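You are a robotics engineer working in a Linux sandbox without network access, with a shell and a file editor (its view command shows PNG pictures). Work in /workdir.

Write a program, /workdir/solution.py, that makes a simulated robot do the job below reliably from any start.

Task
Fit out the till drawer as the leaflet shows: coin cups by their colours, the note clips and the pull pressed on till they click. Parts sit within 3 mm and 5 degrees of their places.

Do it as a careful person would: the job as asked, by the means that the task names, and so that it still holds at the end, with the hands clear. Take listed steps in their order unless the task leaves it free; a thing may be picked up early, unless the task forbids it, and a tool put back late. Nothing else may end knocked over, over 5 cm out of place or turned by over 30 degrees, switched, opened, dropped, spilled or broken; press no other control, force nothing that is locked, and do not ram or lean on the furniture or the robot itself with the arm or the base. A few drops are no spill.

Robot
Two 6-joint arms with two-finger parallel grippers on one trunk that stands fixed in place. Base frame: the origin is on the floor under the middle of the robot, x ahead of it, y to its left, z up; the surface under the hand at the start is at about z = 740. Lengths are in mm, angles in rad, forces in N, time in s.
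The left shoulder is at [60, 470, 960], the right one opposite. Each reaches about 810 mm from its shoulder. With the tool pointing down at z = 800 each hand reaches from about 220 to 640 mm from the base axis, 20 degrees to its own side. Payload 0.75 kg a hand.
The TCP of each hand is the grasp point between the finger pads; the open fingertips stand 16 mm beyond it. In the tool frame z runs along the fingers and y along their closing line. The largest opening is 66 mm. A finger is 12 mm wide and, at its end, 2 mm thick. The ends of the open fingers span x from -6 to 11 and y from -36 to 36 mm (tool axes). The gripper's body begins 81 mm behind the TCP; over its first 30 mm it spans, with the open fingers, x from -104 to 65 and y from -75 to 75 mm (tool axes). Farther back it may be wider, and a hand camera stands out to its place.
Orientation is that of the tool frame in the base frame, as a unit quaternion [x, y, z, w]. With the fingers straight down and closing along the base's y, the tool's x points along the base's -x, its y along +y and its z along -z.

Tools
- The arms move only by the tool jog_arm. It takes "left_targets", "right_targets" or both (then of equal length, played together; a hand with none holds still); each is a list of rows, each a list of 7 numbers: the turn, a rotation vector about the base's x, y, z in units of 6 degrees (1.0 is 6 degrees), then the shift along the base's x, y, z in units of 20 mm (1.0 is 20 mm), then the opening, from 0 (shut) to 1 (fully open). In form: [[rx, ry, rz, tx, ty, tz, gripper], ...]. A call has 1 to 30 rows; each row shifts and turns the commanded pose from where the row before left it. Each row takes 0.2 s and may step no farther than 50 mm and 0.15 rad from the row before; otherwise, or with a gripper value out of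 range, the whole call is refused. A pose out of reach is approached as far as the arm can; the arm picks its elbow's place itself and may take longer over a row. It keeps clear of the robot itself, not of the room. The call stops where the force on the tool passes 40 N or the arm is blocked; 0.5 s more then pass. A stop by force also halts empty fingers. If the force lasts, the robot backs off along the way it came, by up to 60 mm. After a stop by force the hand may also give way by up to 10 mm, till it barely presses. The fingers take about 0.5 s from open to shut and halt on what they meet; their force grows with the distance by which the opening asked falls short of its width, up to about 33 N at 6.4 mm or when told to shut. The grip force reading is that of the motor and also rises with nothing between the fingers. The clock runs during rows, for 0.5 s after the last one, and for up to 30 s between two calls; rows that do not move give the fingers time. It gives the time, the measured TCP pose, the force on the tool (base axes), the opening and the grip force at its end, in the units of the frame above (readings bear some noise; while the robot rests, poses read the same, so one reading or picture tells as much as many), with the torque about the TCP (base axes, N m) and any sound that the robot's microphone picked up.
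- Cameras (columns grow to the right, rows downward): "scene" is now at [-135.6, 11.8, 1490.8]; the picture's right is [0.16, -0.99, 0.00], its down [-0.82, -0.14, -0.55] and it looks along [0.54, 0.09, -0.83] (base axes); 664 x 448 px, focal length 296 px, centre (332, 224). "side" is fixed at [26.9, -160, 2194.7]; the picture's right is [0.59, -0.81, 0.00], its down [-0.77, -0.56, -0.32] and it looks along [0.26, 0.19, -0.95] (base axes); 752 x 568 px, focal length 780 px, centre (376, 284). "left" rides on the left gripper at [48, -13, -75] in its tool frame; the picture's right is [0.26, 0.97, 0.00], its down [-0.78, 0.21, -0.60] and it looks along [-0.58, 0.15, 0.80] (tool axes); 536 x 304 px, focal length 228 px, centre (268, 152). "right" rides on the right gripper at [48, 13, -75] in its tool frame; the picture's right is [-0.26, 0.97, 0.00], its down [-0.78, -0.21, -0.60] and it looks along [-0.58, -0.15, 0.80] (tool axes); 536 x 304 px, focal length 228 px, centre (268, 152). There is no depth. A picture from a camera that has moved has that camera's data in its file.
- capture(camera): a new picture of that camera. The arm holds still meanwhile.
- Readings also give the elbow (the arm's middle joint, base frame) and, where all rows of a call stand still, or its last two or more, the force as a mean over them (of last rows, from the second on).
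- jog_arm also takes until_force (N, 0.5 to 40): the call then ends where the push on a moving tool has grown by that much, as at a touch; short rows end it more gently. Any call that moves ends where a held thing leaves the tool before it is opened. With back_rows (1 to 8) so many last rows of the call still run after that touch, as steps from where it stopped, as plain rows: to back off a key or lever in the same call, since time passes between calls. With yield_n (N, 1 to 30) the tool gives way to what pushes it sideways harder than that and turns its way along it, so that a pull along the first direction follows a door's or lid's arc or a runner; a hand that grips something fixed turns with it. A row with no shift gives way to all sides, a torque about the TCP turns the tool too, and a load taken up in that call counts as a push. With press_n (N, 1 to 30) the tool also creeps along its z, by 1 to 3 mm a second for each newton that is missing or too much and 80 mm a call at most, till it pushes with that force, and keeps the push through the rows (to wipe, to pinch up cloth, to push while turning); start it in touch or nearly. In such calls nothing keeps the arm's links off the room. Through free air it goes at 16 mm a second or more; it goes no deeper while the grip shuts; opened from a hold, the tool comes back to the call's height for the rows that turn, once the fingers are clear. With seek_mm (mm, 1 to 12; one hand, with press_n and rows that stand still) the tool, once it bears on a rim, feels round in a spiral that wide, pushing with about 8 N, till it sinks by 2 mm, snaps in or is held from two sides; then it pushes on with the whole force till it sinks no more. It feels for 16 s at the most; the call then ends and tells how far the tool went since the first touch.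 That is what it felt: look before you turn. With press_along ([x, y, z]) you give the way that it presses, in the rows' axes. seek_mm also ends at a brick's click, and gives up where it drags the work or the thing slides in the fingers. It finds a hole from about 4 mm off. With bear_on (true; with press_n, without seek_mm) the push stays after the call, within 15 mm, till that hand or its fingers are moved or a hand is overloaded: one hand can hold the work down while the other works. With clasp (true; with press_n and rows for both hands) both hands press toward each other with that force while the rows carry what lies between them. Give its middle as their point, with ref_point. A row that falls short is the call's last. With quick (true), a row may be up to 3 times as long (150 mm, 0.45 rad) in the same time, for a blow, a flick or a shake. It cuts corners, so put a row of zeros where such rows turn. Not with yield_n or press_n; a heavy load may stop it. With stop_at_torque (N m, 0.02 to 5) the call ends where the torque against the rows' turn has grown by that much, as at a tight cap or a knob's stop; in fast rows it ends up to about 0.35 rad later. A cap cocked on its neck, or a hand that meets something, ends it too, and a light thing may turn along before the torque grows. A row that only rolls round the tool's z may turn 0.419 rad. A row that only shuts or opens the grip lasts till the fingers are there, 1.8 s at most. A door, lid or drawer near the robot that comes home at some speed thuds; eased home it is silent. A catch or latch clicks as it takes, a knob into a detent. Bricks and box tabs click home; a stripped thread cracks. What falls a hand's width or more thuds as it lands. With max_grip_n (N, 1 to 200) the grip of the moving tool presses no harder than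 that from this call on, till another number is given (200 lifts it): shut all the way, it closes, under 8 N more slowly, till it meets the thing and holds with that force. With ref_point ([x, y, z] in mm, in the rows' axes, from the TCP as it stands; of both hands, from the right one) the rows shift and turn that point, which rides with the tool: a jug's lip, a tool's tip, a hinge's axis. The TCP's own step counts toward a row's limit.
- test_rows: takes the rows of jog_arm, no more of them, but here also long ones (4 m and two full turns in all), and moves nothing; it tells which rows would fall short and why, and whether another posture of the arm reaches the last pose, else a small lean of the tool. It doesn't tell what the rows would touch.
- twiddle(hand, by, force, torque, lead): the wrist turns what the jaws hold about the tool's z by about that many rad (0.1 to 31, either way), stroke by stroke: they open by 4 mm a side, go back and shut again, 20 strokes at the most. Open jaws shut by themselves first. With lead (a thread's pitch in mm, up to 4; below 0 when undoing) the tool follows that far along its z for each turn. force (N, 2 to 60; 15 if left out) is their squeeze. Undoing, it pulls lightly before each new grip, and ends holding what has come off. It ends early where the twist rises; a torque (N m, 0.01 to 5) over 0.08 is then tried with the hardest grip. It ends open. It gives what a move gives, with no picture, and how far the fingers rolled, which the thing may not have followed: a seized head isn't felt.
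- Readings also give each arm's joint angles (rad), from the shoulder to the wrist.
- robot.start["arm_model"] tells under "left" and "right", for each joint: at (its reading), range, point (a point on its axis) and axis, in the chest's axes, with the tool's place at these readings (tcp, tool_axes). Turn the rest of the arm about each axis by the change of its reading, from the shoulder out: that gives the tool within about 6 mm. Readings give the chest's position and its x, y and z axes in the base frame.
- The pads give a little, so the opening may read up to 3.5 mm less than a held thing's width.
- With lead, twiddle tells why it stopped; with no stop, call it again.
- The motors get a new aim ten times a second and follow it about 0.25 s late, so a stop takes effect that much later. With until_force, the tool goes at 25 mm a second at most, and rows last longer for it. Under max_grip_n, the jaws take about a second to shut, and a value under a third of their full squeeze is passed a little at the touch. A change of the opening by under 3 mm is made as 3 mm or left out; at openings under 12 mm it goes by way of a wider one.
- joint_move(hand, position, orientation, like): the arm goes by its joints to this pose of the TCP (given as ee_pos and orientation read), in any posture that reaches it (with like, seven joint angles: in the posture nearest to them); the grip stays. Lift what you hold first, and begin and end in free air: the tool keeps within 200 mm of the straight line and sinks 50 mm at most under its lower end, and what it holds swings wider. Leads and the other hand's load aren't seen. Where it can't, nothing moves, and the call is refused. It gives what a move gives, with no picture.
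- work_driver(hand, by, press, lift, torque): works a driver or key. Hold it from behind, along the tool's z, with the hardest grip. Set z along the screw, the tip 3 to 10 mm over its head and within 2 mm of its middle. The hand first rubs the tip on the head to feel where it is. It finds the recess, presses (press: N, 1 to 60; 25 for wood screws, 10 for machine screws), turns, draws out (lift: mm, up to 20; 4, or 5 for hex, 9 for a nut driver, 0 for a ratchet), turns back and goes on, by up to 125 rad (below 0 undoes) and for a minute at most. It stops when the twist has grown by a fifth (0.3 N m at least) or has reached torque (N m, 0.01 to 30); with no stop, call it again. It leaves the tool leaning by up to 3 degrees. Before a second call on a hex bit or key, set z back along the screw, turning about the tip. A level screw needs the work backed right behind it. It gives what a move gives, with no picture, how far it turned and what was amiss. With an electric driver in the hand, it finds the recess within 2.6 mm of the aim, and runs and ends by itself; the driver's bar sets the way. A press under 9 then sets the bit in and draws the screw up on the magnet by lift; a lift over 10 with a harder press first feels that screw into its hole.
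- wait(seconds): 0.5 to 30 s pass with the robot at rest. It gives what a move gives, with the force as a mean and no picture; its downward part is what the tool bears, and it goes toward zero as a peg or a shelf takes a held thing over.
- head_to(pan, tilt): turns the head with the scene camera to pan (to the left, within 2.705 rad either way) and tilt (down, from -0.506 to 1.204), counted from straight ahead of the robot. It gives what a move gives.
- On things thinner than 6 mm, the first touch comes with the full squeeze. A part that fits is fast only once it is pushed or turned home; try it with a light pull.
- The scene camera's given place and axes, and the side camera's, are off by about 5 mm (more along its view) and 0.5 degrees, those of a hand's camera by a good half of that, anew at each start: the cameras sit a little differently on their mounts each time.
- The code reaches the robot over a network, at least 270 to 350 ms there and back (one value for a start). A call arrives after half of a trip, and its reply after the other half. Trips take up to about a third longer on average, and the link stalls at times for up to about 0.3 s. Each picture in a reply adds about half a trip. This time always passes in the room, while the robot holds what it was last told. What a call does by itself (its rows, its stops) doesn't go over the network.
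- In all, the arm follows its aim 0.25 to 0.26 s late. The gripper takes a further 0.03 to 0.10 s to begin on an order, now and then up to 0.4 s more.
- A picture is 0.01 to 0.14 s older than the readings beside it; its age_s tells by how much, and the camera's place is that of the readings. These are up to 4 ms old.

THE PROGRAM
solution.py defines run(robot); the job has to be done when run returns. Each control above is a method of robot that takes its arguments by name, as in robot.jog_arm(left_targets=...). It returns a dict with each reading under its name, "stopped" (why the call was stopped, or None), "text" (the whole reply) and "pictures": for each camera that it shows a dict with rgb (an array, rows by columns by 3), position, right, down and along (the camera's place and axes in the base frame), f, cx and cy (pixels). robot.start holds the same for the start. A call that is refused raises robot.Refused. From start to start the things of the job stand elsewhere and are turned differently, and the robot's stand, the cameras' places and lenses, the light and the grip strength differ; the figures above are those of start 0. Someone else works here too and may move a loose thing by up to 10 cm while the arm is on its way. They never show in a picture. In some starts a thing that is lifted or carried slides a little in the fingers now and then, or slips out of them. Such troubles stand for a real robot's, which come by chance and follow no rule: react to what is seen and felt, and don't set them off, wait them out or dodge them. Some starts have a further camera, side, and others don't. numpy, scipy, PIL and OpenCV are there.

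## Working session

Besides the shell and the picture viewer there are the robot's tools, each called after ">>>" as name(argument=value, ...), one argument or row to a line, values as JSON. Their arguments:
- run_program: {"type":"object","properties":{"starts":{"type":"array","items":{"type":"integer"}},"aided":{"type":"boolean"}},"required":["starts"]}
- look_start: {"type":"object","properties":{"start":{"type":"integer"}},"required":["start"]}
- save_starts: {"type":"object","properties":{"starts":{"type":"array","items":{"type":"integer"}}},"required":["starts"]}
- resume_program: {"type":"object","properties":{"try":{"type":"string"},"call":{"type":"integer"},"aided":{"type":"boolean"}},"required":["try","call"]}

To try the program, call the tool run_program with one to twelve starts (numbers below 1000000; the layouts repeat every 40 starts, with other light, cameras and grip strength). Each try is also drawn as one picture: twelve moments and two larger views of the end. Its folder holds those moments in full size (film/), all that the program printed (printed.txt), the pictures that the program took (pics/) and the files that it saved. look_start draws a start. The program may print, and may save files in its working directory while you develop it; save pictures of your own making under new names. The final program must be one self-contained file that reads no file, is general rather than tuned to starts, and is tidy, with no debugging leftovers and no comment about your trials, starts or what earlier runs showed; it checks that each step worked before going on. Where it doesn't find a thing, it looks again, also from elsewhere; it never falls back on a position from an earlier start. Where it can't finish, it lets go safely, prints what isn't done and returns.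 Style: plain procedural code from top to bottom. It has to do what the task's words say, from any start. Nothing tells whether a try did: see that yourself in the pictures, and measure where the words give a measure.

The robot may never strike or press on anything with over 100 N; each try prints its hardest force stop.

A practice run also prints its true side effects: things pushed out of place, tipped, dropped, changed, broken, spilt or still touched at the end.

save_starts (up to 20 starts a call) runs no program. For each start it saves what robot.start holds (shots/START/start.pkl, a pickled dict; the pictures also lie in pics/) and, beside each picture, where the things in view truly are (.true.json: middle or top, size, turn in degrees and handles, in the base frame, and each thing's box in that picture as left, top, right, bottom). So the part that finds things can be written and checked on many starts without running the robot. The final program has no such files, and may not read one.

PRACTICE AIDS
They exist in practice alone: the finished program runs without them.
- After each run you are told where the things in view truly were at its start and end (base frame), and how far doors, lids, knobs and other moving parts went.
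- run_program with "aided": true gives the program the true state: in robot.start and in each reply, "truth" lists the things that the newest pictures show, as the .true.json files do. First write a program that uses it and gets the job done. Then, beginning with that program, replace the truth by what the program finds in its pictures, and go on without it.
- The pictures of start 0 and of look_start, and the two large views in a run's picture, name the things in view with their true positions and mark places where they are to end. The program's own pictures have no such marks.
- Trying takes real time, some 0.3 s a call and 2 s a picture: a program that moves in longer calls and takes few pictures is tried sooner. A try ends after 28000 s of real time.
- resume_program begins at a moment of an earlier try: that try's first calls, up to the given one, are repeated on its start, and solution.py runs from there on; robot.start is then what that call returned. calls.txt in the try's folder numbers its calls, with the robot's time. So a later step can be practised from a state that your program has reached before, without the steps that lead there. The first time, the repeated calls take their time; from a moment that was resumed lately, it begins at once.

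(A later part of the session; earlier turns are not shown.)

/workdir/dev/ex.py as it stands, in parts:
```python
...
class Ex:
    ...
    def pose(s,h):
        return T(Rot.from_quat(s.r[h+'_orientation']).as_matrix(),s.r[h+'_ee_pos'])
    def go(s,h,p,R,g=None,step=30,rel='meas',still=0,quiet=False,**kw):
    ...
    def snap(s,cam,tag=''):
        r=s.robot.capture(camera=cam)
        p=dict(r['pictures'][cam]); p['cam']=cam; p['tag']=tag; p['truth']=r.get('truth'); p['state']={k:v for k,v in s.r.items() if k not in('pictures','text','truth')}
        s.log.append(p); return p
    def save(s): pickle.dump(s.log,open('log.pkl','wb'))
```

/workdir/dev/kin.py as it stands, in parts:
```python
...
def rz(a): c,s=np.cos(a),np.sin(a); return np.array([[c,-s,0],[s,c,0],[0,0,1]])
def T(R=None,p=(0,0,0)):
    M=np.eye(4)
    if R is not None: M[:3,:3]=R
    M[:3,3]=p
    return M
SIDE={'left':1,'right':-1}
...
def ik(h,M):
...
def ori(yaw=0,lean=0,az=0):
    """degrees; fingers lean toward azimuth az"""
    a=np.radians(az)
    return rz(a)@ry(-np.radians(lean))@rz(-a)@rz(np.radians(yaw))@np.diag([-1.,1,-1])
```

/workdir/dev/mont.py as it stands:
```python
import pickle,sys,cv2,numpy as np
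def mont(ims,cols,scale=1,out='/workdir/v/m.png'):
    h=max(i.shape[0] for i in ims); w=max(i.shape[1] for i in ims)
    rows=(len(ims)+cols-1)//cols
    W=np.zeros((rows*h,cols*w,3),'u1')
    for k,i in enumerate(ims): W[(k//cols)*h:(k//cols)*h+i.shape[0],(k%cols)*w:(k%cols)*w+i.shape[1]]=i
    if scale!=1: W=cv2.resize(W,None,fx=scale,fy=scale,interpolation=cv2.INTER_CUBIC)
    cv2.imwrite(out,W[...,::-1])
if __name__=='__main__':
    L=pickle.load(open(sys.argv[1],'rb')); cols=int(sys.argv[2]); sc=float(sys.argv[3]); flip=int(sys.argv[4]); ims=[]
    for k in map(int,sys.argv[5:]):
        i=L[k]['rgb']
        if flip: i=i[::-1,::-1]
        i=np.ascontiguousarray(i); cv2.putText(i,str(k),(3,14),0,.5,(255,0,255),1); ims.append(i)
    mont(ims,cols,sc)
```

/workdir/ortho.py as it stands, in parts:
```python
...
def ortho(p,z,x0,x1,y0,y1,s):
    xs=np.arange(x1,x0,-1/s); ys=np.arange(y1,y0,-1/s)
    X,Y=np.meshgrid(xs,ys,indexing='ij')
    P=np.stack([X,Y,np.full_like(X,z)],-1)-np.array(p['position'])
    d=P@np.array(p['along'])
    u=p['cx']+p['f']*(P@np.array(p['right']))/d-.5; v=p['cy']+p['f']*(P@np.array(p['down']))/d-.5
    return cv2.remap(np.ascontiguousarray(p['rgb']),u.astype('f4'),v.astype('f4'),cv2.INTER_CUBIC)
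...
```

View /workdir/v/m.png

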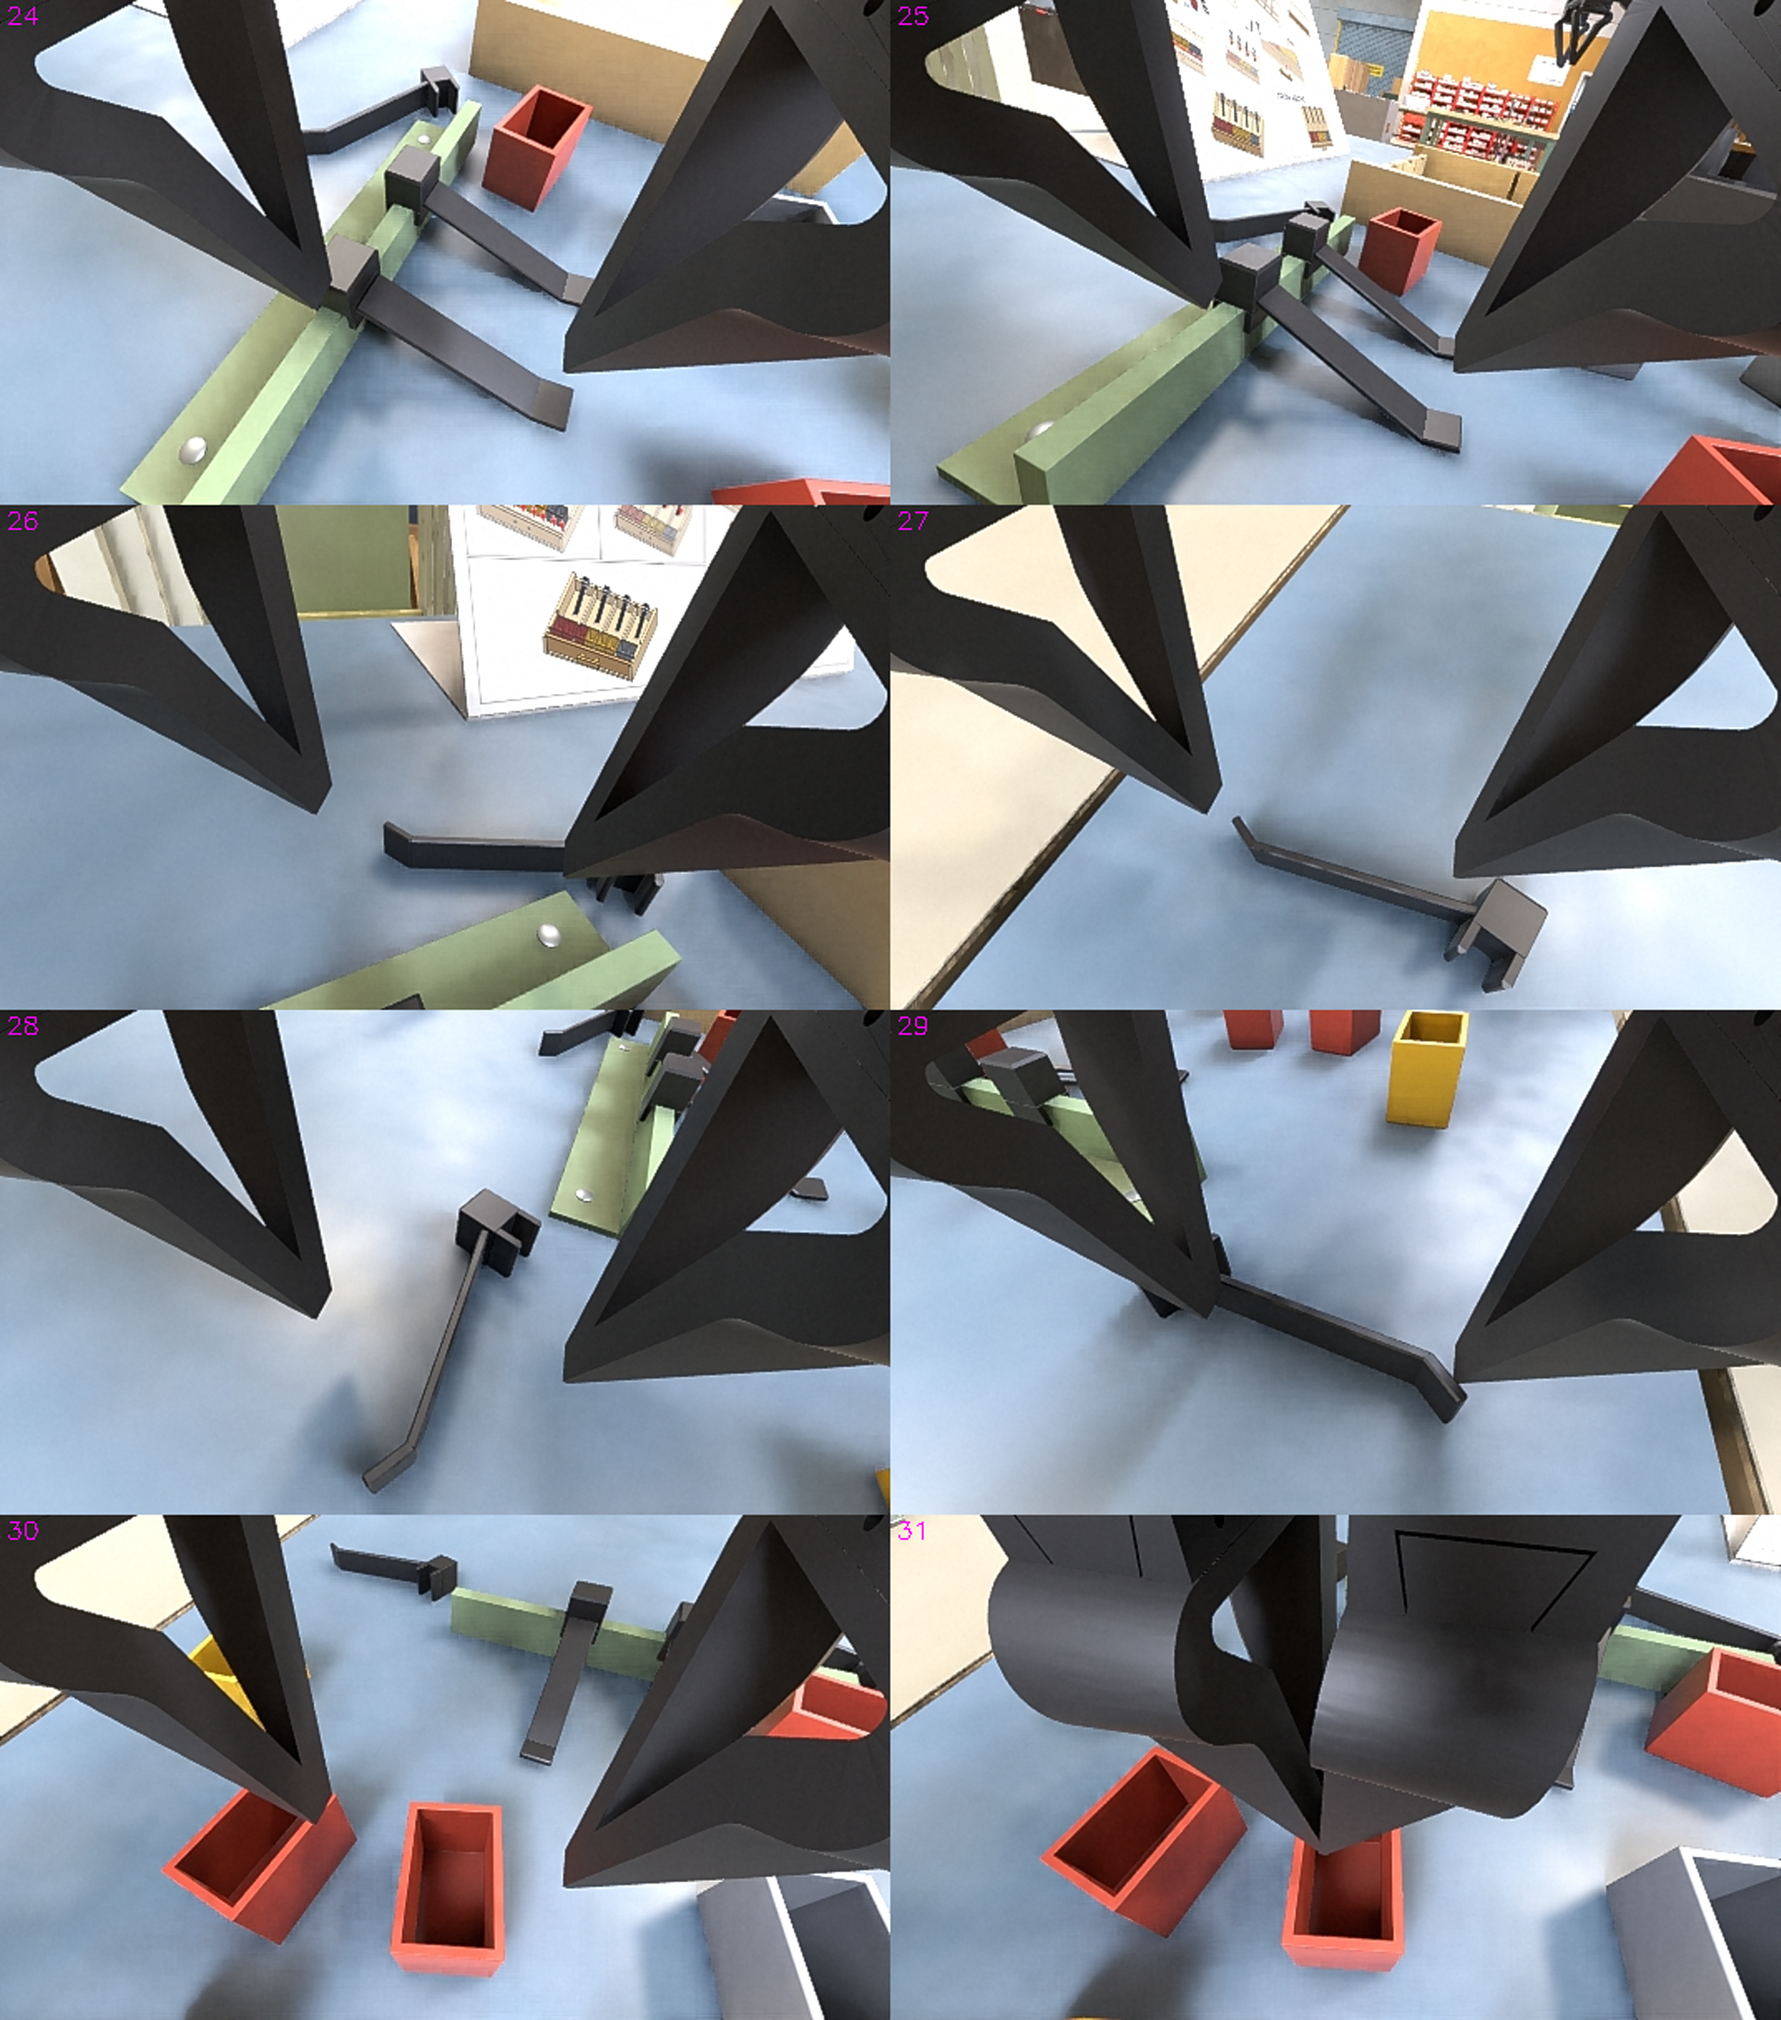

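```bash
cd /workdir; cat > solution.py <<'E'
import sys; sys.path.insert(0,'/workdir/dev')
from ex import *
def run(robot):
    t00=time.time(); print('t0',t00)
    e=Ex(robot)
    B=[t for t in robot.start['truth'] if 'box' in t['name']][0]; c=np.array(B['centre'])
    def v(h,p,R,tag,g=None):
        e.go(h,p,R,g); e.snap(h,tag)
    rng=np.random.default_rng(0)
    for h in ['right','left']:
        o='left' if h=='right' else 'right'
        e.go(o,[300,500*SIDE[o],1000],ori(0))
        n=0
        while n<22:
            yaw=rng.uniform(-100,150)*-SIDE[h]; R=ori(yaw,rng.uniform(0,30),rng.uniform(-30,100)*-SIDE[h])
            look=R@np.array([-.58,.15*SIDE[h],.8]); 
            aim=c+[rng.uniform(-40,40),rng.uniform(-60,60),0]
            p=aim-look*rng.uniform(170,330)-R@np.array([48,-13*SIDE[h],-75])
            q,d=ik(h,T(R,p))
            q0=np.delete(e.r[h+'_joint angles'],2)
            if d>598 or p[2]<840 or p[0]<260 or p[0]>470 or q[4]>2.1 or q[4]<.4 or abs(q[5])>2.8 or abs(q[5]-q0[5])>2 or abs(q[3])>1.5: continue
            v(h,p,R,'rand'); n+=1
        R=ori(0); p=np.array([330,-10*-SIDE[h],870.])
        e.go(h,p,R); v(h,p,R,'base')
        if h=='right':
          for ax,st in [(3,.05),(4,.05),(5,.05),(2,.05),(0,.05),(1,.05)]:
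            for s in [1,1,1,-1,-1,-1,-1,-1,1,1]:
                row=[0]*6+[1]; row[ax]=s*st
                M0=e.pose(h); e.r=robot.jog_arm(right_targets=[row]); M1=e.pose(h)
                print(ax,s,M1[:3,3]-M0[:3,3],np.degrees(Rot.from_matrix(M1[:3,:3]@M0[:3,:3].T).as_rotvec()),e.r['right_wrist_force'])
                if ax in(3,5,2): e.snap(h,f'step{ax}')
        e.go(h,[330,-10*-SIDE[h],850],ori(0))
        for g in [1,.8,.6,.4,.25,.1,0]:
            e.go(h,[330,-10*-SIDE[h],850],ori(0),g,still=3); e.snap(h,'finger')
        e.go(h,[330,0,900],ori(0),1)
    e.save()
    h='right'
    e.go('left',[300,500,1000],ori(0))
    a=np.radians(B['yaw']); ex,ey=rz(a)[:,0],rz(a)[:,1]
    w=c+146*ex-60*ey; R=ori(B['yaw']+90)
    e.go(h,[w[0],w[1],860],R);e.go(h,[w[0],w[1],860],R)
    e.go(h,[w[0],w[1],785],R,.6);e.go(h,[w[0],w[1],785],R,0,still=4); e.snap(h,'grip')
    e.go(h,[w[0]+40,w[1]+40,785],ori(B['yaw']+90+35),step=5); e.snap(h,'grip');e.snap('side')
    e.go(h,[w[0]+40,w[1]+40,830],ori(B['yaw']+90+35),step=5); e.snap(h,'grip');e.snap('side')
    print(e.r['right_wrist_force'],e.r['right_wrist_torque'])
    e.go(h,[w[0]+40,w[1]+40,785],ori(B['yaw']+90+35),step=5)
    e.go(h,[w[0]+40,w[1]+40,785],ori(B['yaw']+90+35),.6,still=3)
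    e.go(h,[w[0]+40,w[1]+40,900],ori(B['yaw']+90+35))
    e.save(); print('t1',time.time(),time.time()-t00)
    print('.'*2500)
E
```

```text
(no output)
```

>>> run_program(
  starts=[14,20],
  aided=true,
)

```text
start 14: the program ran to its end; ended at 277 s after 233 calls; force stops 0; side effects: none; picture: runs/006_start14/film.png
truly, at the start (base frame, mm): till drawer box middle [399.0, 43.0, 767.0], turned -85.0 degrees; long divider middle [378.0, -203.0, 757.0], turned 0.0 degrees; long divider middle [379.0, -241.0, 757.0], turned 0.0 degrees; short divider middle [379.0, -279.0, 757.0], turned 0.0 degrees; short divider middle [379.0, -317.0, 757.0], turned 0.0 degrees; short divider middle [379.0, -355.0, 757.0], turned 0.0 degrees; oak front middle [378.0, -160.0, 767.0], turned -180.0 degrees; coin cup middle [320.0, 431.0, 760.0], turned -136.0 degrees; coin cup middle [293.0, 539.0, 760.0], turned -147.0 degrees; coin cup middle [351.0, 242.0, 760.0], turned 110.0 degrees; coin cup middle [261.0, 351.0, 760.0], turned 29.0 degrees; coin cup middle [360.0, 540.0, 760.0], turned -91.0 degrees; coin cup middle [231.0, 426.0, 760.0], turned -17.0 degrees; coin cup middle [272.0, 251.0, 760.0], turned -106.0 degrees; coin cup middle [346.0, 315.0, 760.0], turned -99.0 degrees; brass pull middle [216.0, 148.0, 748.0], turned -93.0 degrees
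truly, at the end (base frame, mm): till drawer box middle [357.0, 92.0, 773.0], turned -55.0 degrees; long divider middle [378.0, -203.0, 757.0], turned 0.0 degrees; long divider middle [379.0, -241.0, 757.0], turned 0.0 degrees; short divider middle [379.0, -279.0, 757.0], turned 0.0 degrees; short divider middle [379.0, -317.0, 757.0], turned 0.0 degrees; short divider middle [379.0, -355.0, 757.0], turned 0.0 degrees; oak front middle [378.0, -160.0, 767.0], turned -180.0 degrees; coin cup middle [320.0, 431.0, 760.0], turned -136.0 degrees; coin cup middle [293.0, 539.0, 760.0], turned -147.0 degrees; coin cup middle [325.0, 276.0, 760.0], turned 125.0 degrees; coin cup middle [261.0, 351.0, 760.0], turned 29.0 degrees; coin cup middle [360.0, 540.0, 760.0], turned -91.0 degrees; coin cup middle [231.0, 426.0, 760.0], turned -17.0 degrees; coin cup middle [270.0, 253.0, 760.0], turned -106.0 degrees; coin cup middle [345.0, 318.0, 760.0], turned -103.0 degrees; brass pull middle [179.0, 132.0, 747.0], turned -61.0 degrees
.............................................................................................................................................................................................................................................................................................................................................................................................................................................................................................................................................................................................................................................................................................................................................................................................................................................................................................................................................................................................................................................................................................................................................................................................................................................................................................................................................................................................................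......................................................................................................................................................................................................................................................................................................................................................................................................................................................................................................................................................................................................................................................................................................................................................................................................................................................................................................................................................................................................................................................................................................................................................................................

start 20: the program ran to its end; ended at 279 s after 233 calls; force stops 0; side effects: none; picture: runs/006_start20/film.png
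truly, at the start (base frame, mm): till drawer box middle [421.0, -21.0, 767.0], turned -89.0 degrees; long divider middle [400.0, -268.0, 757.0], turned 4.0 degrees; long divider middle [402.0, -305.0, 757.0], turned 4.0 degrees; short divider middle [405.0, -343.0, 757.0], turned 4.0 degrees; short divider middle [408.0, -381.0, 757.0], turned 4.0 degrees; short divider middle [411.0, -419.0, 757.0], turned 4.0 degrees; oak front middle [396.0, -225.0, 767.0], turned -176.0 degrees; coin cup middle [199.0, 264.0, 760.0], turned 6.0 degrees; coin cup middle [261.0, 450.0, 760.0], turned -14.0 degrees; coin cup middle [341.0, 175.0, 760.0], turned -86.0 degrees; coin cup middle [342.0, 325.0, 760.0], turned -46.0 degrees; coin cup middle [327.0, 414.0, 760.0], turned 3.0 degrees; coin cup middle [269.0, 285.0, 760.0], turned -61.0 degrees; coin cup middle [229.0, 75.0, 760.0], turned -57.0 degrees; coin cup middle [444.0, 279.0, 760.0], turned -79.0 degrees; brass pull middle [249.0, -86.0, 748.0], turned -64.0 degrees
truly, at the end (base frame, mm): till drawer box middle [382.0, 27.0, 767.0], turned -58.0 degrees; long divider middle [400.0, -268.0, 757.0], turned 4.0 degrees; long divider middle [402.0, -305.0, 757.0], turned 4.0 degrees; short divider middle [405.0, -343.0, 757.0], turned 4.0 degrees; short divider middle [408.0, -381.0, 757.0], turned 4.0 degrees; short divider middle [411.0, -419.0, 757.0], turned 4.0 degrees; oak front middle [396.0, -225.0, 767.0], turned -176.0 degrees; coin cup middle [199.0, 264.0, 760.0], turned 6.0 degrees; coin cup middle [261.0, 450.0, 760.0], turned -14.0 degrees; coin cup middle [329.0, 195.0, 760.0], turned -58.0 degrees; coin cup middle [342.0, 325.0, 760.0], turned -46.0 degrees; coin cup middle [327.0, 414.0,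 760.0], turned 3.0 degrees; coin cup middle [269.0, 285.0, 760.0], turned -61.0 degrees; coin cup middle [203.0, 47.0, 760.0], turned -58.0 degrees; coin cup middle [444.0, 279.0, 760.0], turned -79.0 degrees; brass pull middle [249.0, -86.0, 748.0], turned -64.0 degrees
...............................................................................................................................................................................................................................................................................................................................................................................................................................................................................................................................................................................................................................................................................................................................................................................................................................................................................................................................................................................................................................................................................................................................................................................................................................................................................................................................................................................................................................................................................................................................................................................................................................................................................................................................................................................................................................................................................................................................................................................................................................................................................................................................................................................................................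....................................................................................................................................................................................................................................................................................................................................................................................
```

```bash
cd /workdir; grep -h '^t[01]' runs/006_start*/printed.txt; grep -E '^[0-5] ' runs/006_start20/printed.txt | cut -c1-90; tail -13 runs/006_start20/printed.txt | cut -c1-170
```

```text
t0 1798977753.1140559
t1 1798977988.7605522 235.64649724960327
t0 1798977754.7693915
t1 1798977992.9169865 238.14759635925293
3 1 [ 0.  -0.1  0.3] [ 0.11 -0.   -0.  ] [4.1, 7.9, -1.4]
3 1 [ 0.7 -0.3 -0.2] [-0.   -0.   -0.11] [1.9, 5.7, -0.1]
3 1 [ 0.9 -1.1  0.3] [-0.23  0.   -0.11] [-1.4, -1.7, -2.6]
3 -1 [0. 0. 0.] [-0.   -0.   -0.11] [1.9, 3.0, -2.7]
3 -1 [0.1 0.2 0. ] [ 0.11 -0.   -0.  ] [3.2, 5.2, -1.1]
3 -1 [0.1 0.1 0. ] [0. 0. 0.] [3.4, 6.7, -0.7]
3 -1 [-0.3 -0.4  0.2] [ 0.11 -0.12  0.  ] [4.6, 8.2, -2.0]
3 -1 [ 0.   0.  -0.1] [0. 0. 0.] [4.1, 6.6, -1.1]
3 1 [0. 0. 0.] [0. 0. 0.] [3.5, 6.7, -0.7]
3 1 [0.  0.  0.1] [0. 0. 0.] [3.6, 4.6, -1.6]
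4 1 [ 0.  -0.1  0. ] [0. 0. 0.] [0.4, 0.7, -2.1]
4 1 [-0.1  0.   0.7] [-0.11  0.12 -0.  ] [-0.7, -2.3, -1.9]
4 1 [0.8 1.1 1.8] [ 0.23 -0.   -0.  ] [-1.6, -2.8, -1.4]
4 -1 [0.  0.  0.1] [-0.   -0.11  0.  ] [-1.5, -1.8, -2.1]
4 -1 [0.1 0.2 0. ] [0. 0. 0.] [0.7, 2.5, -0.8]
4 -1 [0.1 0.6 0.3] [ 0.11 -0.   -0.  ] [4.3, 6.3, -0.2]
4 -1 [-0.7 -1.4 -2.6] [-0.23  0.12  0.  ] [5.5, 8.1, -0.1]
4 -1 [-0.6 -0.8 -0.6] [0. 0. 0.] [4.3, 8.2, -1.9]
4 1 [ 0.  -0.1  0. ] [0. 0. 0.] [4.7, 8.2, -1.5]
4 1 [-0.1  0.   0. ] [0. 0. 0.] [3.3, 3.4, -2.0]
5 1 [-0.1 -0.7  0.2] [-0.23  0.    0.  ] [0.1, 0.8, -2.2]
5 1 [-0.2 -0.4  0. ] [-0.11  0.12 -0.  ] [0.9, -0.1, -2.7]
5 1 [-0.4  0.1  0.7] [0. 0. 0.] [-0.1, -0.8, -3.3]
5 -1 [0.  0.  0.1] [0. 0. 0.] [0.9, 0.0, -2.6]
5 -1 [0.2 0.3 0. ] [0. 0. 0.] [0.8, 0.5, -1.9]
5 -1 [0.6 0.8 0. ] [ 0.23 -0.12  0.  ] [1.9, 3.4, -1.3]
5 -1 [0.2 0.3 0. ] [ 0.11 -0.12  0.  ] [1.5, 3.4, -0.6]
5 -1 [ 0.4  0.5 -0.2] [ 0.11 -0.   -0.  ] [2.7, 4.2, 0.0]
5 1 [0. 0. 0.] [0. 0. 0.] [1.3, 1.8, -2.1]
5 1 [-0.2 -0.4  0. ] [-0.11  0.    0.  ] [0.3, 1.4, -2.3]
2 1 [-0.1  0.   0. ] [0. 0. 0.] [1.1, 1.3, -1.8]
2 1 [-0.4 -0.2  0.2] [-0.11  0.12  0.46] [1.4, 1.9, -1.4]
2 1 [0. 0. 0.] [0. 0. 0.] [1.5, 1.8, -2.3]
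2 -1 [0. 0. 0.] [0. 0. 0.] [0.5, 2.0, -1.8]
2 -1 [0. 0. 0.] [0. 0. 0.] [0.8, 1.7, -1.1]
2 -1 [-0.4 -0.9  0.2] [-0.23  0.11 -0.23] [-0.6, -2.9, -1.7]
2 -1 [0. 0. 0.] [0. 0. 0.] [-1.3, -1.3, -1.2]
2 -1 [ 0.8  1.  -0.1] [ 0.34 -0.12 -0.57] [0.6, 2.1, -1.5]
2 1 [-0.3 -0.5  0. ] [-0.12  0.   -0.11] [0.6, 1.2, -2.2]
2 1 [0. 0. 0.] [0. 0. 0.] [1.3, 1.2, -1.9]
0 1 [-0.7  1.2  0. ] [0.35 0.23 0.46] [1.9, 3.2, -1.1]
0 1 [ 0.6  1.  -0.6] [ 0.46 -0.35 -0.  ] [5.7, 9.5, -2.0]
0 1 [-1.   0.1 -0.6] [0.46 0.23 0.23] [2.9, 7.3, -1.5]
0 -1 [-0.2 -0.3  0. ] [-0.11  0.    0.  ] [3.2, 5.3, -1.8]
0 -1 [-1.4 -2.2  0.7] [-0.69  0.35  0.  ] [-1.6, -2.0, -2.1]
0 -1 [1.1 0.6 1.5] [ 0.11 -0.23 -0.11] [-1.0, -2.6, -1.3]
0 -1 [ 1.1 -0.9  1.3] [-0.35 -0.23 -0.34] [-1.0, -3.2, -1.8]
0 -1 [0.7 1.  3.8] [0. 0. 0.] [-3.4, -3.6, -1.5]
0 1 [0. 0. 0.] [0. 0. 0.] [-2.9, -4.0, -1.2]
0 1 [ 1.   1.6 -0.2] [ 0.46 -0.35  0.11] [1.9, 5.0, 0.2]
1 1 [-1.2 -0.1  0. ] [-0.11  0.23 -0.11] [-0.5, -1.6, -0.8]
1 1 [-0.5 -0.2 -0.1] [ 0.    0.23 -0.  ] [-2.4, -3.5, 0.0]
1 1 [-1.2 -0.1  0.9] [-0.11  0.34 -0.  ] [-3.1, -5.3, -0.1]
1 -1 [-0.1  0.   0. ] [ 0.    0.11 -0.  ] [-4.0, -5.6, -0.8]
1 -1 [ 1.   1.7 -0.5] [ 0.57 -0.35 -0.  ] [2.7, 5.2, 0.1]
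1 -1 [ 1.9 -1.  -0.1] [-0.35 -0.57  0.23] [3.1, 4.6, 0.1]
1 -1 [0.2 0.3 0. ] [ 0.11 -0.12  0.  ] [3.2, 5.1, -0.6]
1 -1 [ 0.  -0.2 -1.4] [0. 0. 0.] [3.4, 5.3, 0.5]
1 1 [0. 0. 0.] [0. 0. 0.] [3.3, 5.3, 0.5]
1 1 [-0.4 -0.2 -0.2] [ 0.    0.11 -0.  ] [1.6, 2.3, -1.0]
go l [ 300  500 1000] err [-4.2 -6.6 12.2] [-2.06  0.23  0.  ] F [0.1, 0.1, -2.3] 65.9 None 4.3 257.0 []
go r [ 363.56 -168.02  860.  ] err [-1.26 -8.48  0.5 ] [-0.57 -0.35 -0.08] F [-2.7, -4.3, 1.1] 65.9 None 2.8 260.4 []
go r [ 363.56 -168.02  860.  ] err [ 1.64  1.32 -0.3 ] [-0.34 -0.46  0.26] F [-3.2, -4.7, 0.2] 65.9 None 1.0 261.7 []
go r [ 363.56 -168.02  785.  ] err [1.14 2.82 4.8 ] [ 0.35 -0.34 -0.2 ] F [0.8, -0.1, 2.2] 40.1 None 0.9 263.1 []
go r [ 363.56 -168.02  785.  ] err [1.14 2.62 3.7 ] [ 0.46 -0.45  1.06] F [-1.3, -0.9, 8.1] 10.8 None 1.9 264.9 []
go r [ 403.56 -128.02  785.  ] err [-1.56 -7.48 -7.4 ] [-0.61  1.13 -2.9 ] F [-4.2, -5.0, 4.4] 15.0 None 4.0 268.5 []
go r [ 403.56 -128.02  830.  ] err [  0.74  -6.38 -20.5 ] [-1.66  1.39 -0.25] F [2.3, 0.9, -7.9] 12.3 None 4.4 272.4 []
[2.3, 0.9, -7.9] [-0.31, -0.26, -0.55]
go r [ 403.56 -128.02  785.  ] err [ 5.74  5.12 19.7 ] [ 1.51 -1.68  0.62] F [2.1, -0.1, -1.4] 11.8 None 3.7 275.2 []
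go r [ 403.56 -128.02  785.  ] err [-4.66  7.22  2.9 ] [ 0.54 -0.19  1.45] F [1.0, 1.7, 2.2] 39.7 None 2.4 276.9 []
go r [ 403.56 -128.02  900.  ] err [ -7.36  -0.08 -16.4 ] [-1.51  1.32  0.83] F [-0.5, 0.8, -2.8] 39.7 None 1.3 278.5 []
t1 1798977992.9169865 238.14759635925293
..........................................................................................................................................................................
```

```bash
cd /workdir
cd dev; python3 mont.py ../runs/006_start20/log.pkl 4 0.9 1 $(python3 -c "
import pickle
L=pickle.load(open('../runs/006_start20/log.pkl','rb'))
print(*[i for i,p in enumerate(L) if p['tag']=='finger'][:7],*[i for i,p in enumerate(L) if p['tag']=='grip'][:2],0,1,2,3,4,5,6)")
```

```text
(no output)
```

View /workdir/v/m.png

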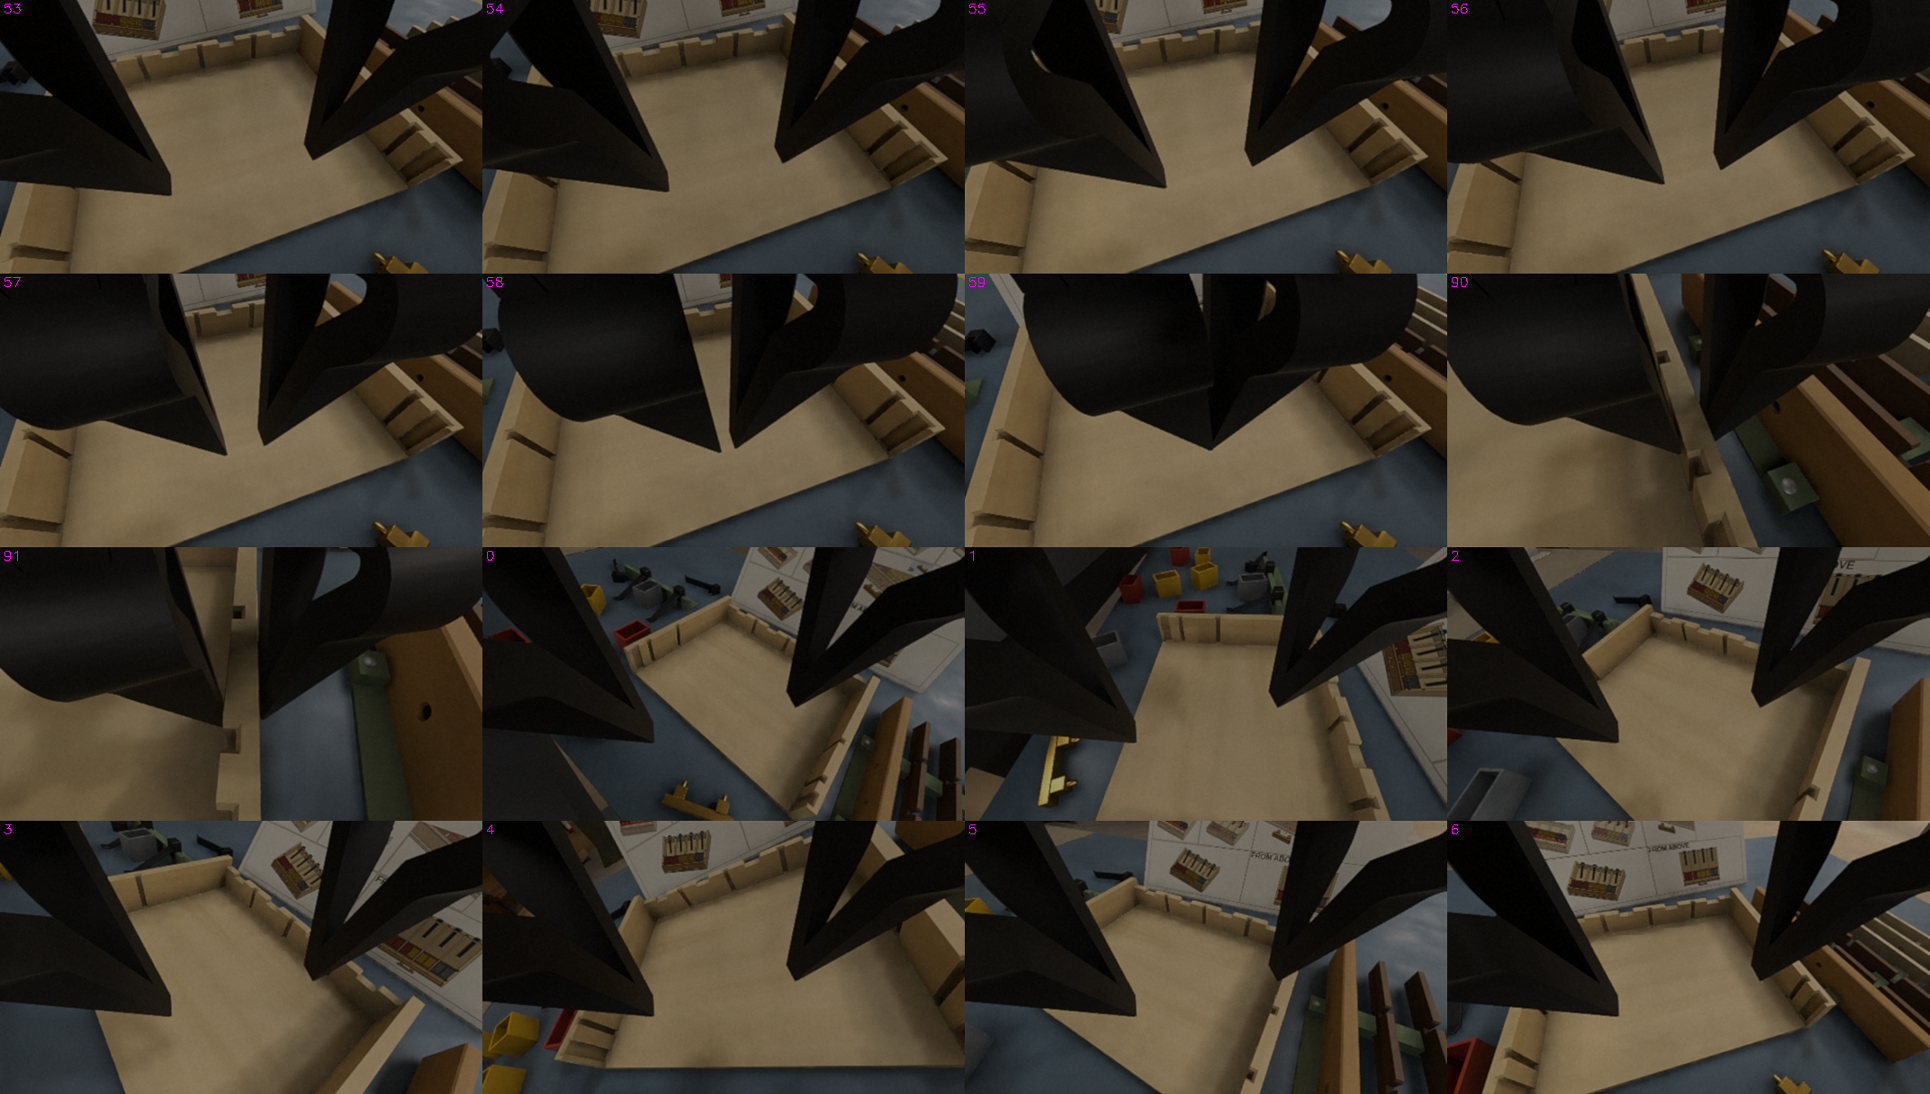

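```bash
cd /workdir/dev; cat > vc.py <<'E'
"""dev vision core (geometry measuring)"""
import numpy as np, cv2
from scipy.spatial import ConvexHull
from scipy.spatial.transform import Rotation as Rot
from kin import *
def inv(M):
    return T(M[:3,:3].T,-M[:3,:3].T@M[:3,3])
def tf(M,p): return p@M[:3,:3].T+M[:3,3]
def ex6(d): return T(Rot.from_rotvec(d[3:]).as_matrix(),d[:3])
def lg6(M): return np.r_[M[:3,3],Rot.from_matrix(M[:3,:3]).as_rotvec()]
def prism(outline,axis,lo,hi):
    o=np.array(outline,float)
    return np.vstack([np.insert(o,axis,v,1) for v in (lo,hi)])
def block(x0,x1,y0,y1,z0,z1): return prism([(x0,y0),(x1,y0),(x1,y1),(x0,y1)],2,z0,z1)
def faces(v):
    eq=ConvexHull(v).equations
    keep=[]
    for e in eq:
        if not any(np.abs(e-k).max()<1e-5 for k in keep): keep.append(e)
    return np.array(keep)
def planes_of(parts):
    eqs=[faces(v) for v in parts]; n=max(map(len,eqs))
    return np.array([np.vstack([e]+[e[:1]]*(n-len(e))) for e in eqs])
def depth_in(planes,p):
    return (p@planes[...,:3].reshape(-1,3).T+planes[...,3].ravel()).reshape(len(p),*planes.shape[:2]).max(2).min(1)
def cast(planes,o,d):
    P,F=planes.shape[:2]; n=planes[...,:3].reshape(-1,3).astype('f4')
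    den=(d.astype('f4')@n.T).reshape(-1,P,F); den[den==0]=1e-9
    t=-(np.atleast_2d(o).astype('f4')@n.T+planes[...,3].ravel().astype('f4')).reshape(-1,P,F)/den
    tin=np.where(den<0,t,-1e9); t1=np.where(den>0,t,1e9).min(2)
    f=tin.argmax(2); t0=np.take_along_axis(tin,f[...,None],2)[...,0]
    t0=np.where((t0<t1)&(t0>0),t0,np.inf); k=t0.argmin(1); i=np.arange(len(k))
    return t0[i,k],k,f[i,k]
COL=dict(table=(110,135,165),birch=(235,205,150),walnut=(120,80,55),oak=(215,160,95),green=(140,170,115),red=(200,70,55),yellow=(215,175,50),grey=(150,152,160),black=(65,62,68),brass=(190,150,50))
MIX=np.array([[.3,.5,.2],[1,-1,0],[0,1,-1]],'f4')
def solid(parts,colour,step=3.):
    planes=planes_of(parts); S=[]
    for k,v in enumerate(parts):
        eq=faces(v); on=np.abs(v@eq[:,:3].T+eq[:,3])<1e-5
        for i in range(len(v)):
            for j in range(i):
                if (on[i]&on[j]).sum()>=2:
                    L=np.linalg.norm(v[i]-v[j]); n=int(np.ceil(L/(step*(1+L/100))))
                    if L>1: S+=[(k,i,j,(m+.5)/n) for m in range(n)]
    pts,tan=samples(parts,S)
    a=np.cross(tan,[.3,.5,.81]); a/=np.linalg.norm(a,axis=1)[:,None]; b=np.cross(tan,a)
    occ=sum((depth_in(planes,pts+.05*(np.cos(t)*a+np.sin(t)*b))<0)*1 for t in np.arange(36)*np.pi/18+.013)
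    keep=(np.abs(occ-18)>1)&(occ<35)
    rng=np.random.default_rng(0); ao=np.ones(planes.shape[:2])
    for k,v in enumerate(parts):
        for f,e in enumerate(planes[k]):
            c=v[np.abs(v@e[:3]+e[3])<1e-5]
            p=rng.dirichlet(np.ones(len(c))*.6,150)@c+.05*e[:3]; p=p[depth_in(planes,p)>0][:60]
            if len(p):
                p=np.repeat(p,1+60//len(p),0); d=rng.normal(size=p.shape); d=d/np.linalg.norm(d,axis=1)[:,None]+e[:3]
                ao[k,f]=1-np.mean(cast(planes,p,d/np.linalg.norm(d,axis=1)[:,None])[0]<15)
    return dict(planes=planes,pts=pts[keep],tan=tan[keep],S=[s for s,k in zip(S,keep) if k],ao=ao,colour=colour,parts=parts)
def samples(parts,S):
    a=np.array([parts[k][i] for k,i,j,t in S]); b=np.array([parts[k][j] for k,i,j,t in S]); t=np.array([s[3] for s in S])[:,None]
    return a+(b-a)*t,(b-a)/np.linalg.norm(b-a,axis=1)[:,None]
def feat(rgb):
    w=np.percentile(rgb[::4,::4],90)
    return np.log(rgb.astype('f4')+np.float32(.1*w))@MIX.T
def campose(p):
    R=np.array([p['right'],p['down'],p['along']]).T
    return T(Rot.from_matrix(R).as_matrix(),p['position'])
def proj(p,X): return X[...,:2]/X[...,2:]*p['f']+[p['cx']-.5,p['cy']-.5]
def look(F,uv):
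    sh=uv.shape[:-1]; u=uv.reshape(sh[0],-1,2).astype('f4')
    return cv2.remap(F,u,None,cv2.INTER_LINEAR,borderMode=cv2.BORDER_REPLICATE).reshape(*sh,*F.shape[2:])
def trace(C,things,uv,p):
    d=np.c_[(uv-[p['cx']-.5,p['cy']-.5])/p['f'],np.ones(len(uv))]
    best=np.full(len(uv),np.inf); col=np.tile(np.array(COL['table'],float),(len(uv),1))
    for s,M in things:
        X=inv(M)@C
        t,k,f=cast(s['planes'],X[:3,3],d@X[:3,:3].T); m=t<best
        up=s['planes'][k[m],f[m],:3]@M[2,:3]
        col[m]=np.outer((.72+.28*up)*(.35+.65*s['ao'][k[m],f[m]]),COL[s['colour']]); best[m]=t[m]
    return best,np.log(col+20)@MIX.T
def edges(p,C,things,k,mask=None):
    s,M=things[k]; X=inv(C)@M; P=tf(X,s['pts']); idx=np.flatnonzero(P[:,2]>20)
    uv=proj(p,P[idx]); h,w=p['rgb'].shape[:2]
    ok=(uv>2).all(1)&(uv<[w-3,h-3]).all(1); idx=idx[ok]; uv=uv[ok]
    if mask is not None:
        ok=mask[uv[:,1].round().astype(int),uv[:,0].round().astype(int)]==0; idx=idx[ok]; uv=uv[ok]
    t=proj(p,P[idx]+s['tan'][idx]@X[:3,:3].T)-uv; L=np.linalg.norm(t,axis=1); n=np.c_[-t[:,1],t[:,0]]/(L[:,None]+1e-9)
    ok=(trace(C,things,uv,p)[0]>P[idx,2]-.3)&(L>.25*p['f']/P[idx,2]); idx=idx[ok]; uv=uv[ok]; n=n[ok]
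    D=trace(C,things,uv+n*.9,p)[1]-trace(C,things,uv-n*.9,p)[1]
    ok=np.linalg.norm(D,axis=1)>.08
    return idx[ok],uv[ok],n[ok],D[ok]
def peaks(F,uv,n,D,R):
    o=np.arange(-R-1.5,R+1.6,.5); t=np.c_[n[:,1],-n[:,0]]
    P=sum(look(F,uv[:,None]+o[None,:,None]*n[:,None]+a*t[:,None]) for a in(-1,0,1))/3
    g=P[:,4:]-P[:,:-4]; o=o[2:-2]; m=np.linalg.norm(D,axis=1)[:,None]
    r=np.einsum('nkc,nc->nk',g,D/m); mag=np.linalg.norm(g,axis=2)
    a,b,c=r[:,:-2],r[:,1:-1],r[:,2:]
    pk=(b>a)&(b>=c)&(b>.03)&(b>.6*mag[:,1:-1])
    off=o[1:-1]+.5*np.clip(.5*(a-c)/np.minimum(a-2*b+c,-1e-9),-.5,.5)
    return off,np.where(pk,np.clip(b/(.4*m),0,1),0)
def jac(p,P):
    x,y,z=P.T; f=p['f']; o=0*z
    Jp=np.stack([np.stack([f/z,o,-f*x/z**2],1),np.stack([o,f/z,-f*y/z**2],1)],1)
    return np.concatenate([Jp,np.cross(P[:,None],Jp)],2)
def em(J,off,st,sigs,prior):
    d=np.zeros(J.shape[1])
    for s in sigs:
        e=off-(J@d)[:,None]; w=st*np.exp(-.5*(e/s)**2); W=w.sum(1); y=(w*off).sum(1)/(W+1e-12); W=W/(W+.15)
        d=np.linalg.solve(J.T@(J*W[:,None])/s**2*.05+prior,J.T@(W*y)/s**2*.05)
    return d,y,W
def dark_mask(p):
    g=p['rgb'].astype('f4'); w=np.percentile(g[...,1],90)
    return cv2.dilate(cv2.morphologyEx((g.max(2)<.33*w).astype('u1'),cv2.MORPH_OPEN,np.ones((9,9))),np.ones((7,7)))
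def fitcam(p,C,things,ks,sig=(8,.06),mask=None,coarse=True):
    F=feat(p['rgb']); rng=np.random.default_rng(1); sd=np.repeat(sig,3)
    def gather(C):
        E=[edges(p,C,things,k,mask) for k in ks]
        P=np.vstack([tf(inv(C)@things[k][1],things[k][0]['pts'][e[0]]) for k,e in zip(ks,E)])
        return E,P,*[np.concatenate([e[i] for e in E]) for i in(1,2,3)]
    if coarse:
        E,P,uv,n,D=gather(C); s=rng.permutation(len(P))[:250]; P,uv,n,D=P[s],uv[s],n[s],D[s]; J=jac(p,P); m=np.linalg.norm(D,axis=1)
        Z=rng.normal(size=(3000,6))*sd
        for r,K in [(5,600),(4,600),(3,600),(2,600),(1.5,0)]:
            G=cv2.GaussianBlur(F,None,r*.6); q=uv+np.einsum('nij,kj->kni',J,Z)
            sc=np.clip(((look(G,q+r*n)-look(G,q-r*n))*(D/m[:,None]**2)).sum(2),-.3,.7).mean(1)
            top=Z[np.argsort(-sc)[:25]]
            Z=np.vstack([top,top[rng.integers(0,25,K)]+rng.multivariate_normal(np.zeros(6),np.cov(top.T)*.3+np.diag(sd*.05)**2,K)])
        C=C@inv(ex6(top[0]))
    for R,sigs in [(8,[4,3,2,2]),(5,[2,1.5,1,1]),(3,[1,.7,.7])][0 if coarse else 1:]:
        E,P,uv,n,D=gather(C); J=np.einsum('ni,nij->nj',n,jac(p,P)); off,st=peaks(F,uv,n,D,R)
        d,y,W=em(J,off,st,sigs,np.diag(1/sd**2)); C=C@inv(ex6(d))
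    return C,dict(E=E,J=J,y=y-J@d,W=W,uv=uv+n*(J@d)[:,None],n=n,P=P)
def draw(p,C,things,ks,scale=3,info=None,gain=None):
    g=gain or 230/np.percentile(p['rgb'],97)
    im=cv2.resize(np.clip(p['rgb']*g,0,255).astype('u1'),None,fx=scale,fy=scale,interpolation=cv2.INTER_CUBIC)
    for k in ks:
        s,M=things[k]; X=inv(C)@M; P=tf(X,s['pts']); ok=P[:,2]>15; uv=proj(p,P[ok]); tn=s['tan'][ok]@X[:3,:3].T
        v=trace(C,things,uv,p)[0]>P[ok,2]-.3
        for a,b in zip(proj(p,(P[ok]-.6*tn)[v]),proj(p,(P[ok]+.6*tn)[v])):
            if np.abs(a).max()<2000: cv2.line(im,tuple((((a+.5)*scale-.5)*16).astype(int).tolist()),tuple((((b+.5)*scale-.5)*16).astype(int).tolist()),(255,0,255),1,cv2.LINE_AA,4)
    return im
E
cat > models.py <<'E'
from vc import *
def spans(lo,hi,gaps):
    e=[lo]+[v for c,w in sorted(gaps) for v in(c-w/2,c+w/2)]+[hi]
    return list(zip(e[::2],e[1::2]))
BOX=dict(xi=140.,xs=146.,fl=6.,yb0=101.,yb1=111.,ybs=106.,hb=46.,hn=40.,yf=-105.,wf=13.,y1=-84.,y2=-26.,w=7.,ch=1.5,chz=3.,xd=71.,xn0=35.5,xn1=106.,wn=24.,X=152.,Y=116.,H=54.)
def box_parts(b):
    globals().update({'_'+k:v for k,v in b.items()})
    P=[block(-_X,_X,-_Y,_Y,0,_fl)]
    def post(a,c,z1,l,r):
        o=[(a,_fl),(c,_fl)]+([(c,z1-_chz),(c-_ch,z1)] if r else [(c,z1)])+([(a+_ch,z1),(a,z1-_chz)] if l else [(a,z1)])
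        return o
    for s in(-1,1):
        P.append(block(s*_xs,s*_X,-_Y,_Y,_fl,_H))
        for i,(a,c) in enumerate(spans(-_Y,_Y,[(_yf,_wf),(_y1,_w),(_y2,_w)])):
            P.append(prism(post(a,c,_H,i>0,i<3),0,s*_xi,s*_xs))
    notch=[(x,_wn) for x in(-_xn1,-_xn0,_xn0,_xn1)]; slot=[(x,_w) for x in(-_xd,0,_xd)]
    P.append(block(-_xi,_xi,_ybs,_yb1,_fl,_hn))
    for a,c in spans(-_xi,_xi,notch): P.append(block(a,c,_ybs,_yb1,_hn,_hb))
    for a,c in spans(-_xi,_xi,slot): P.append(block(a,c,_yb0,_ybs,_fl,_hn))
    for i,(a,c) in enumerate(spans(-_xi,_xi,notch+slot)):
        o=post(a,c,_hb,i in(2,4,6),i in(1,3,5)); o[0]=(a,_hn); o[1]=(c,_hn)
        P.append(prism(o,1,_yb0,_ybs))
    return P
E
cat > t1.py <<'E'
from models import *
import pickle,time
from mont import mont
t=time.time(); S=solid(box_parts(BOX),'birch'); print(len(S['pts']),S['planes'].shape,time.time()-t)
L=pickle.load(open('../runs/005_start21/log.pkl','rb'))
B=T(rz(np.radians(-101)),(401,-113,740)); ims=[]
for k in (7,8,10,11):
    p=L[k]; t=time.time(); C0=campose(p)
    C,info=fitcam(p,C0,[(S,B)],[0],mask=dark_mask(p)); d=lg6(inv(C0)@C)
    print(k,d[:3].round(1),np.degrees(d[3:]).round(2),len(info['W']),info['W'].mean(),time.time()-t)
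    ims.append(draw(p,C,[(S,B)],[0],2)[::-1,::-1])
mont(ims,2,.9)
E
python3 t1.py
```

```text
1398 (29, 8, 4) 0.32205772399902344
7 [ 6.  -3.8  0.4] [-2.5  -2.42  0.08] 481 0.5671419449980708 0.11631250381469727
8 [-5.5 -9.8 -2.5] [-3.97  0.39 -0.09] 292 0.5384026578355662 0.1006920337677002
10 [0.2 4.9 0.1] [ 1.74 -2.   -1.44] 329 0.5296214875355477 0.10395407676696777
11 [-1.5  1.1 -1.5] [ 0.73 -1.18 -1.21] 394 0.5303777347795587 0.10022163391113281
```

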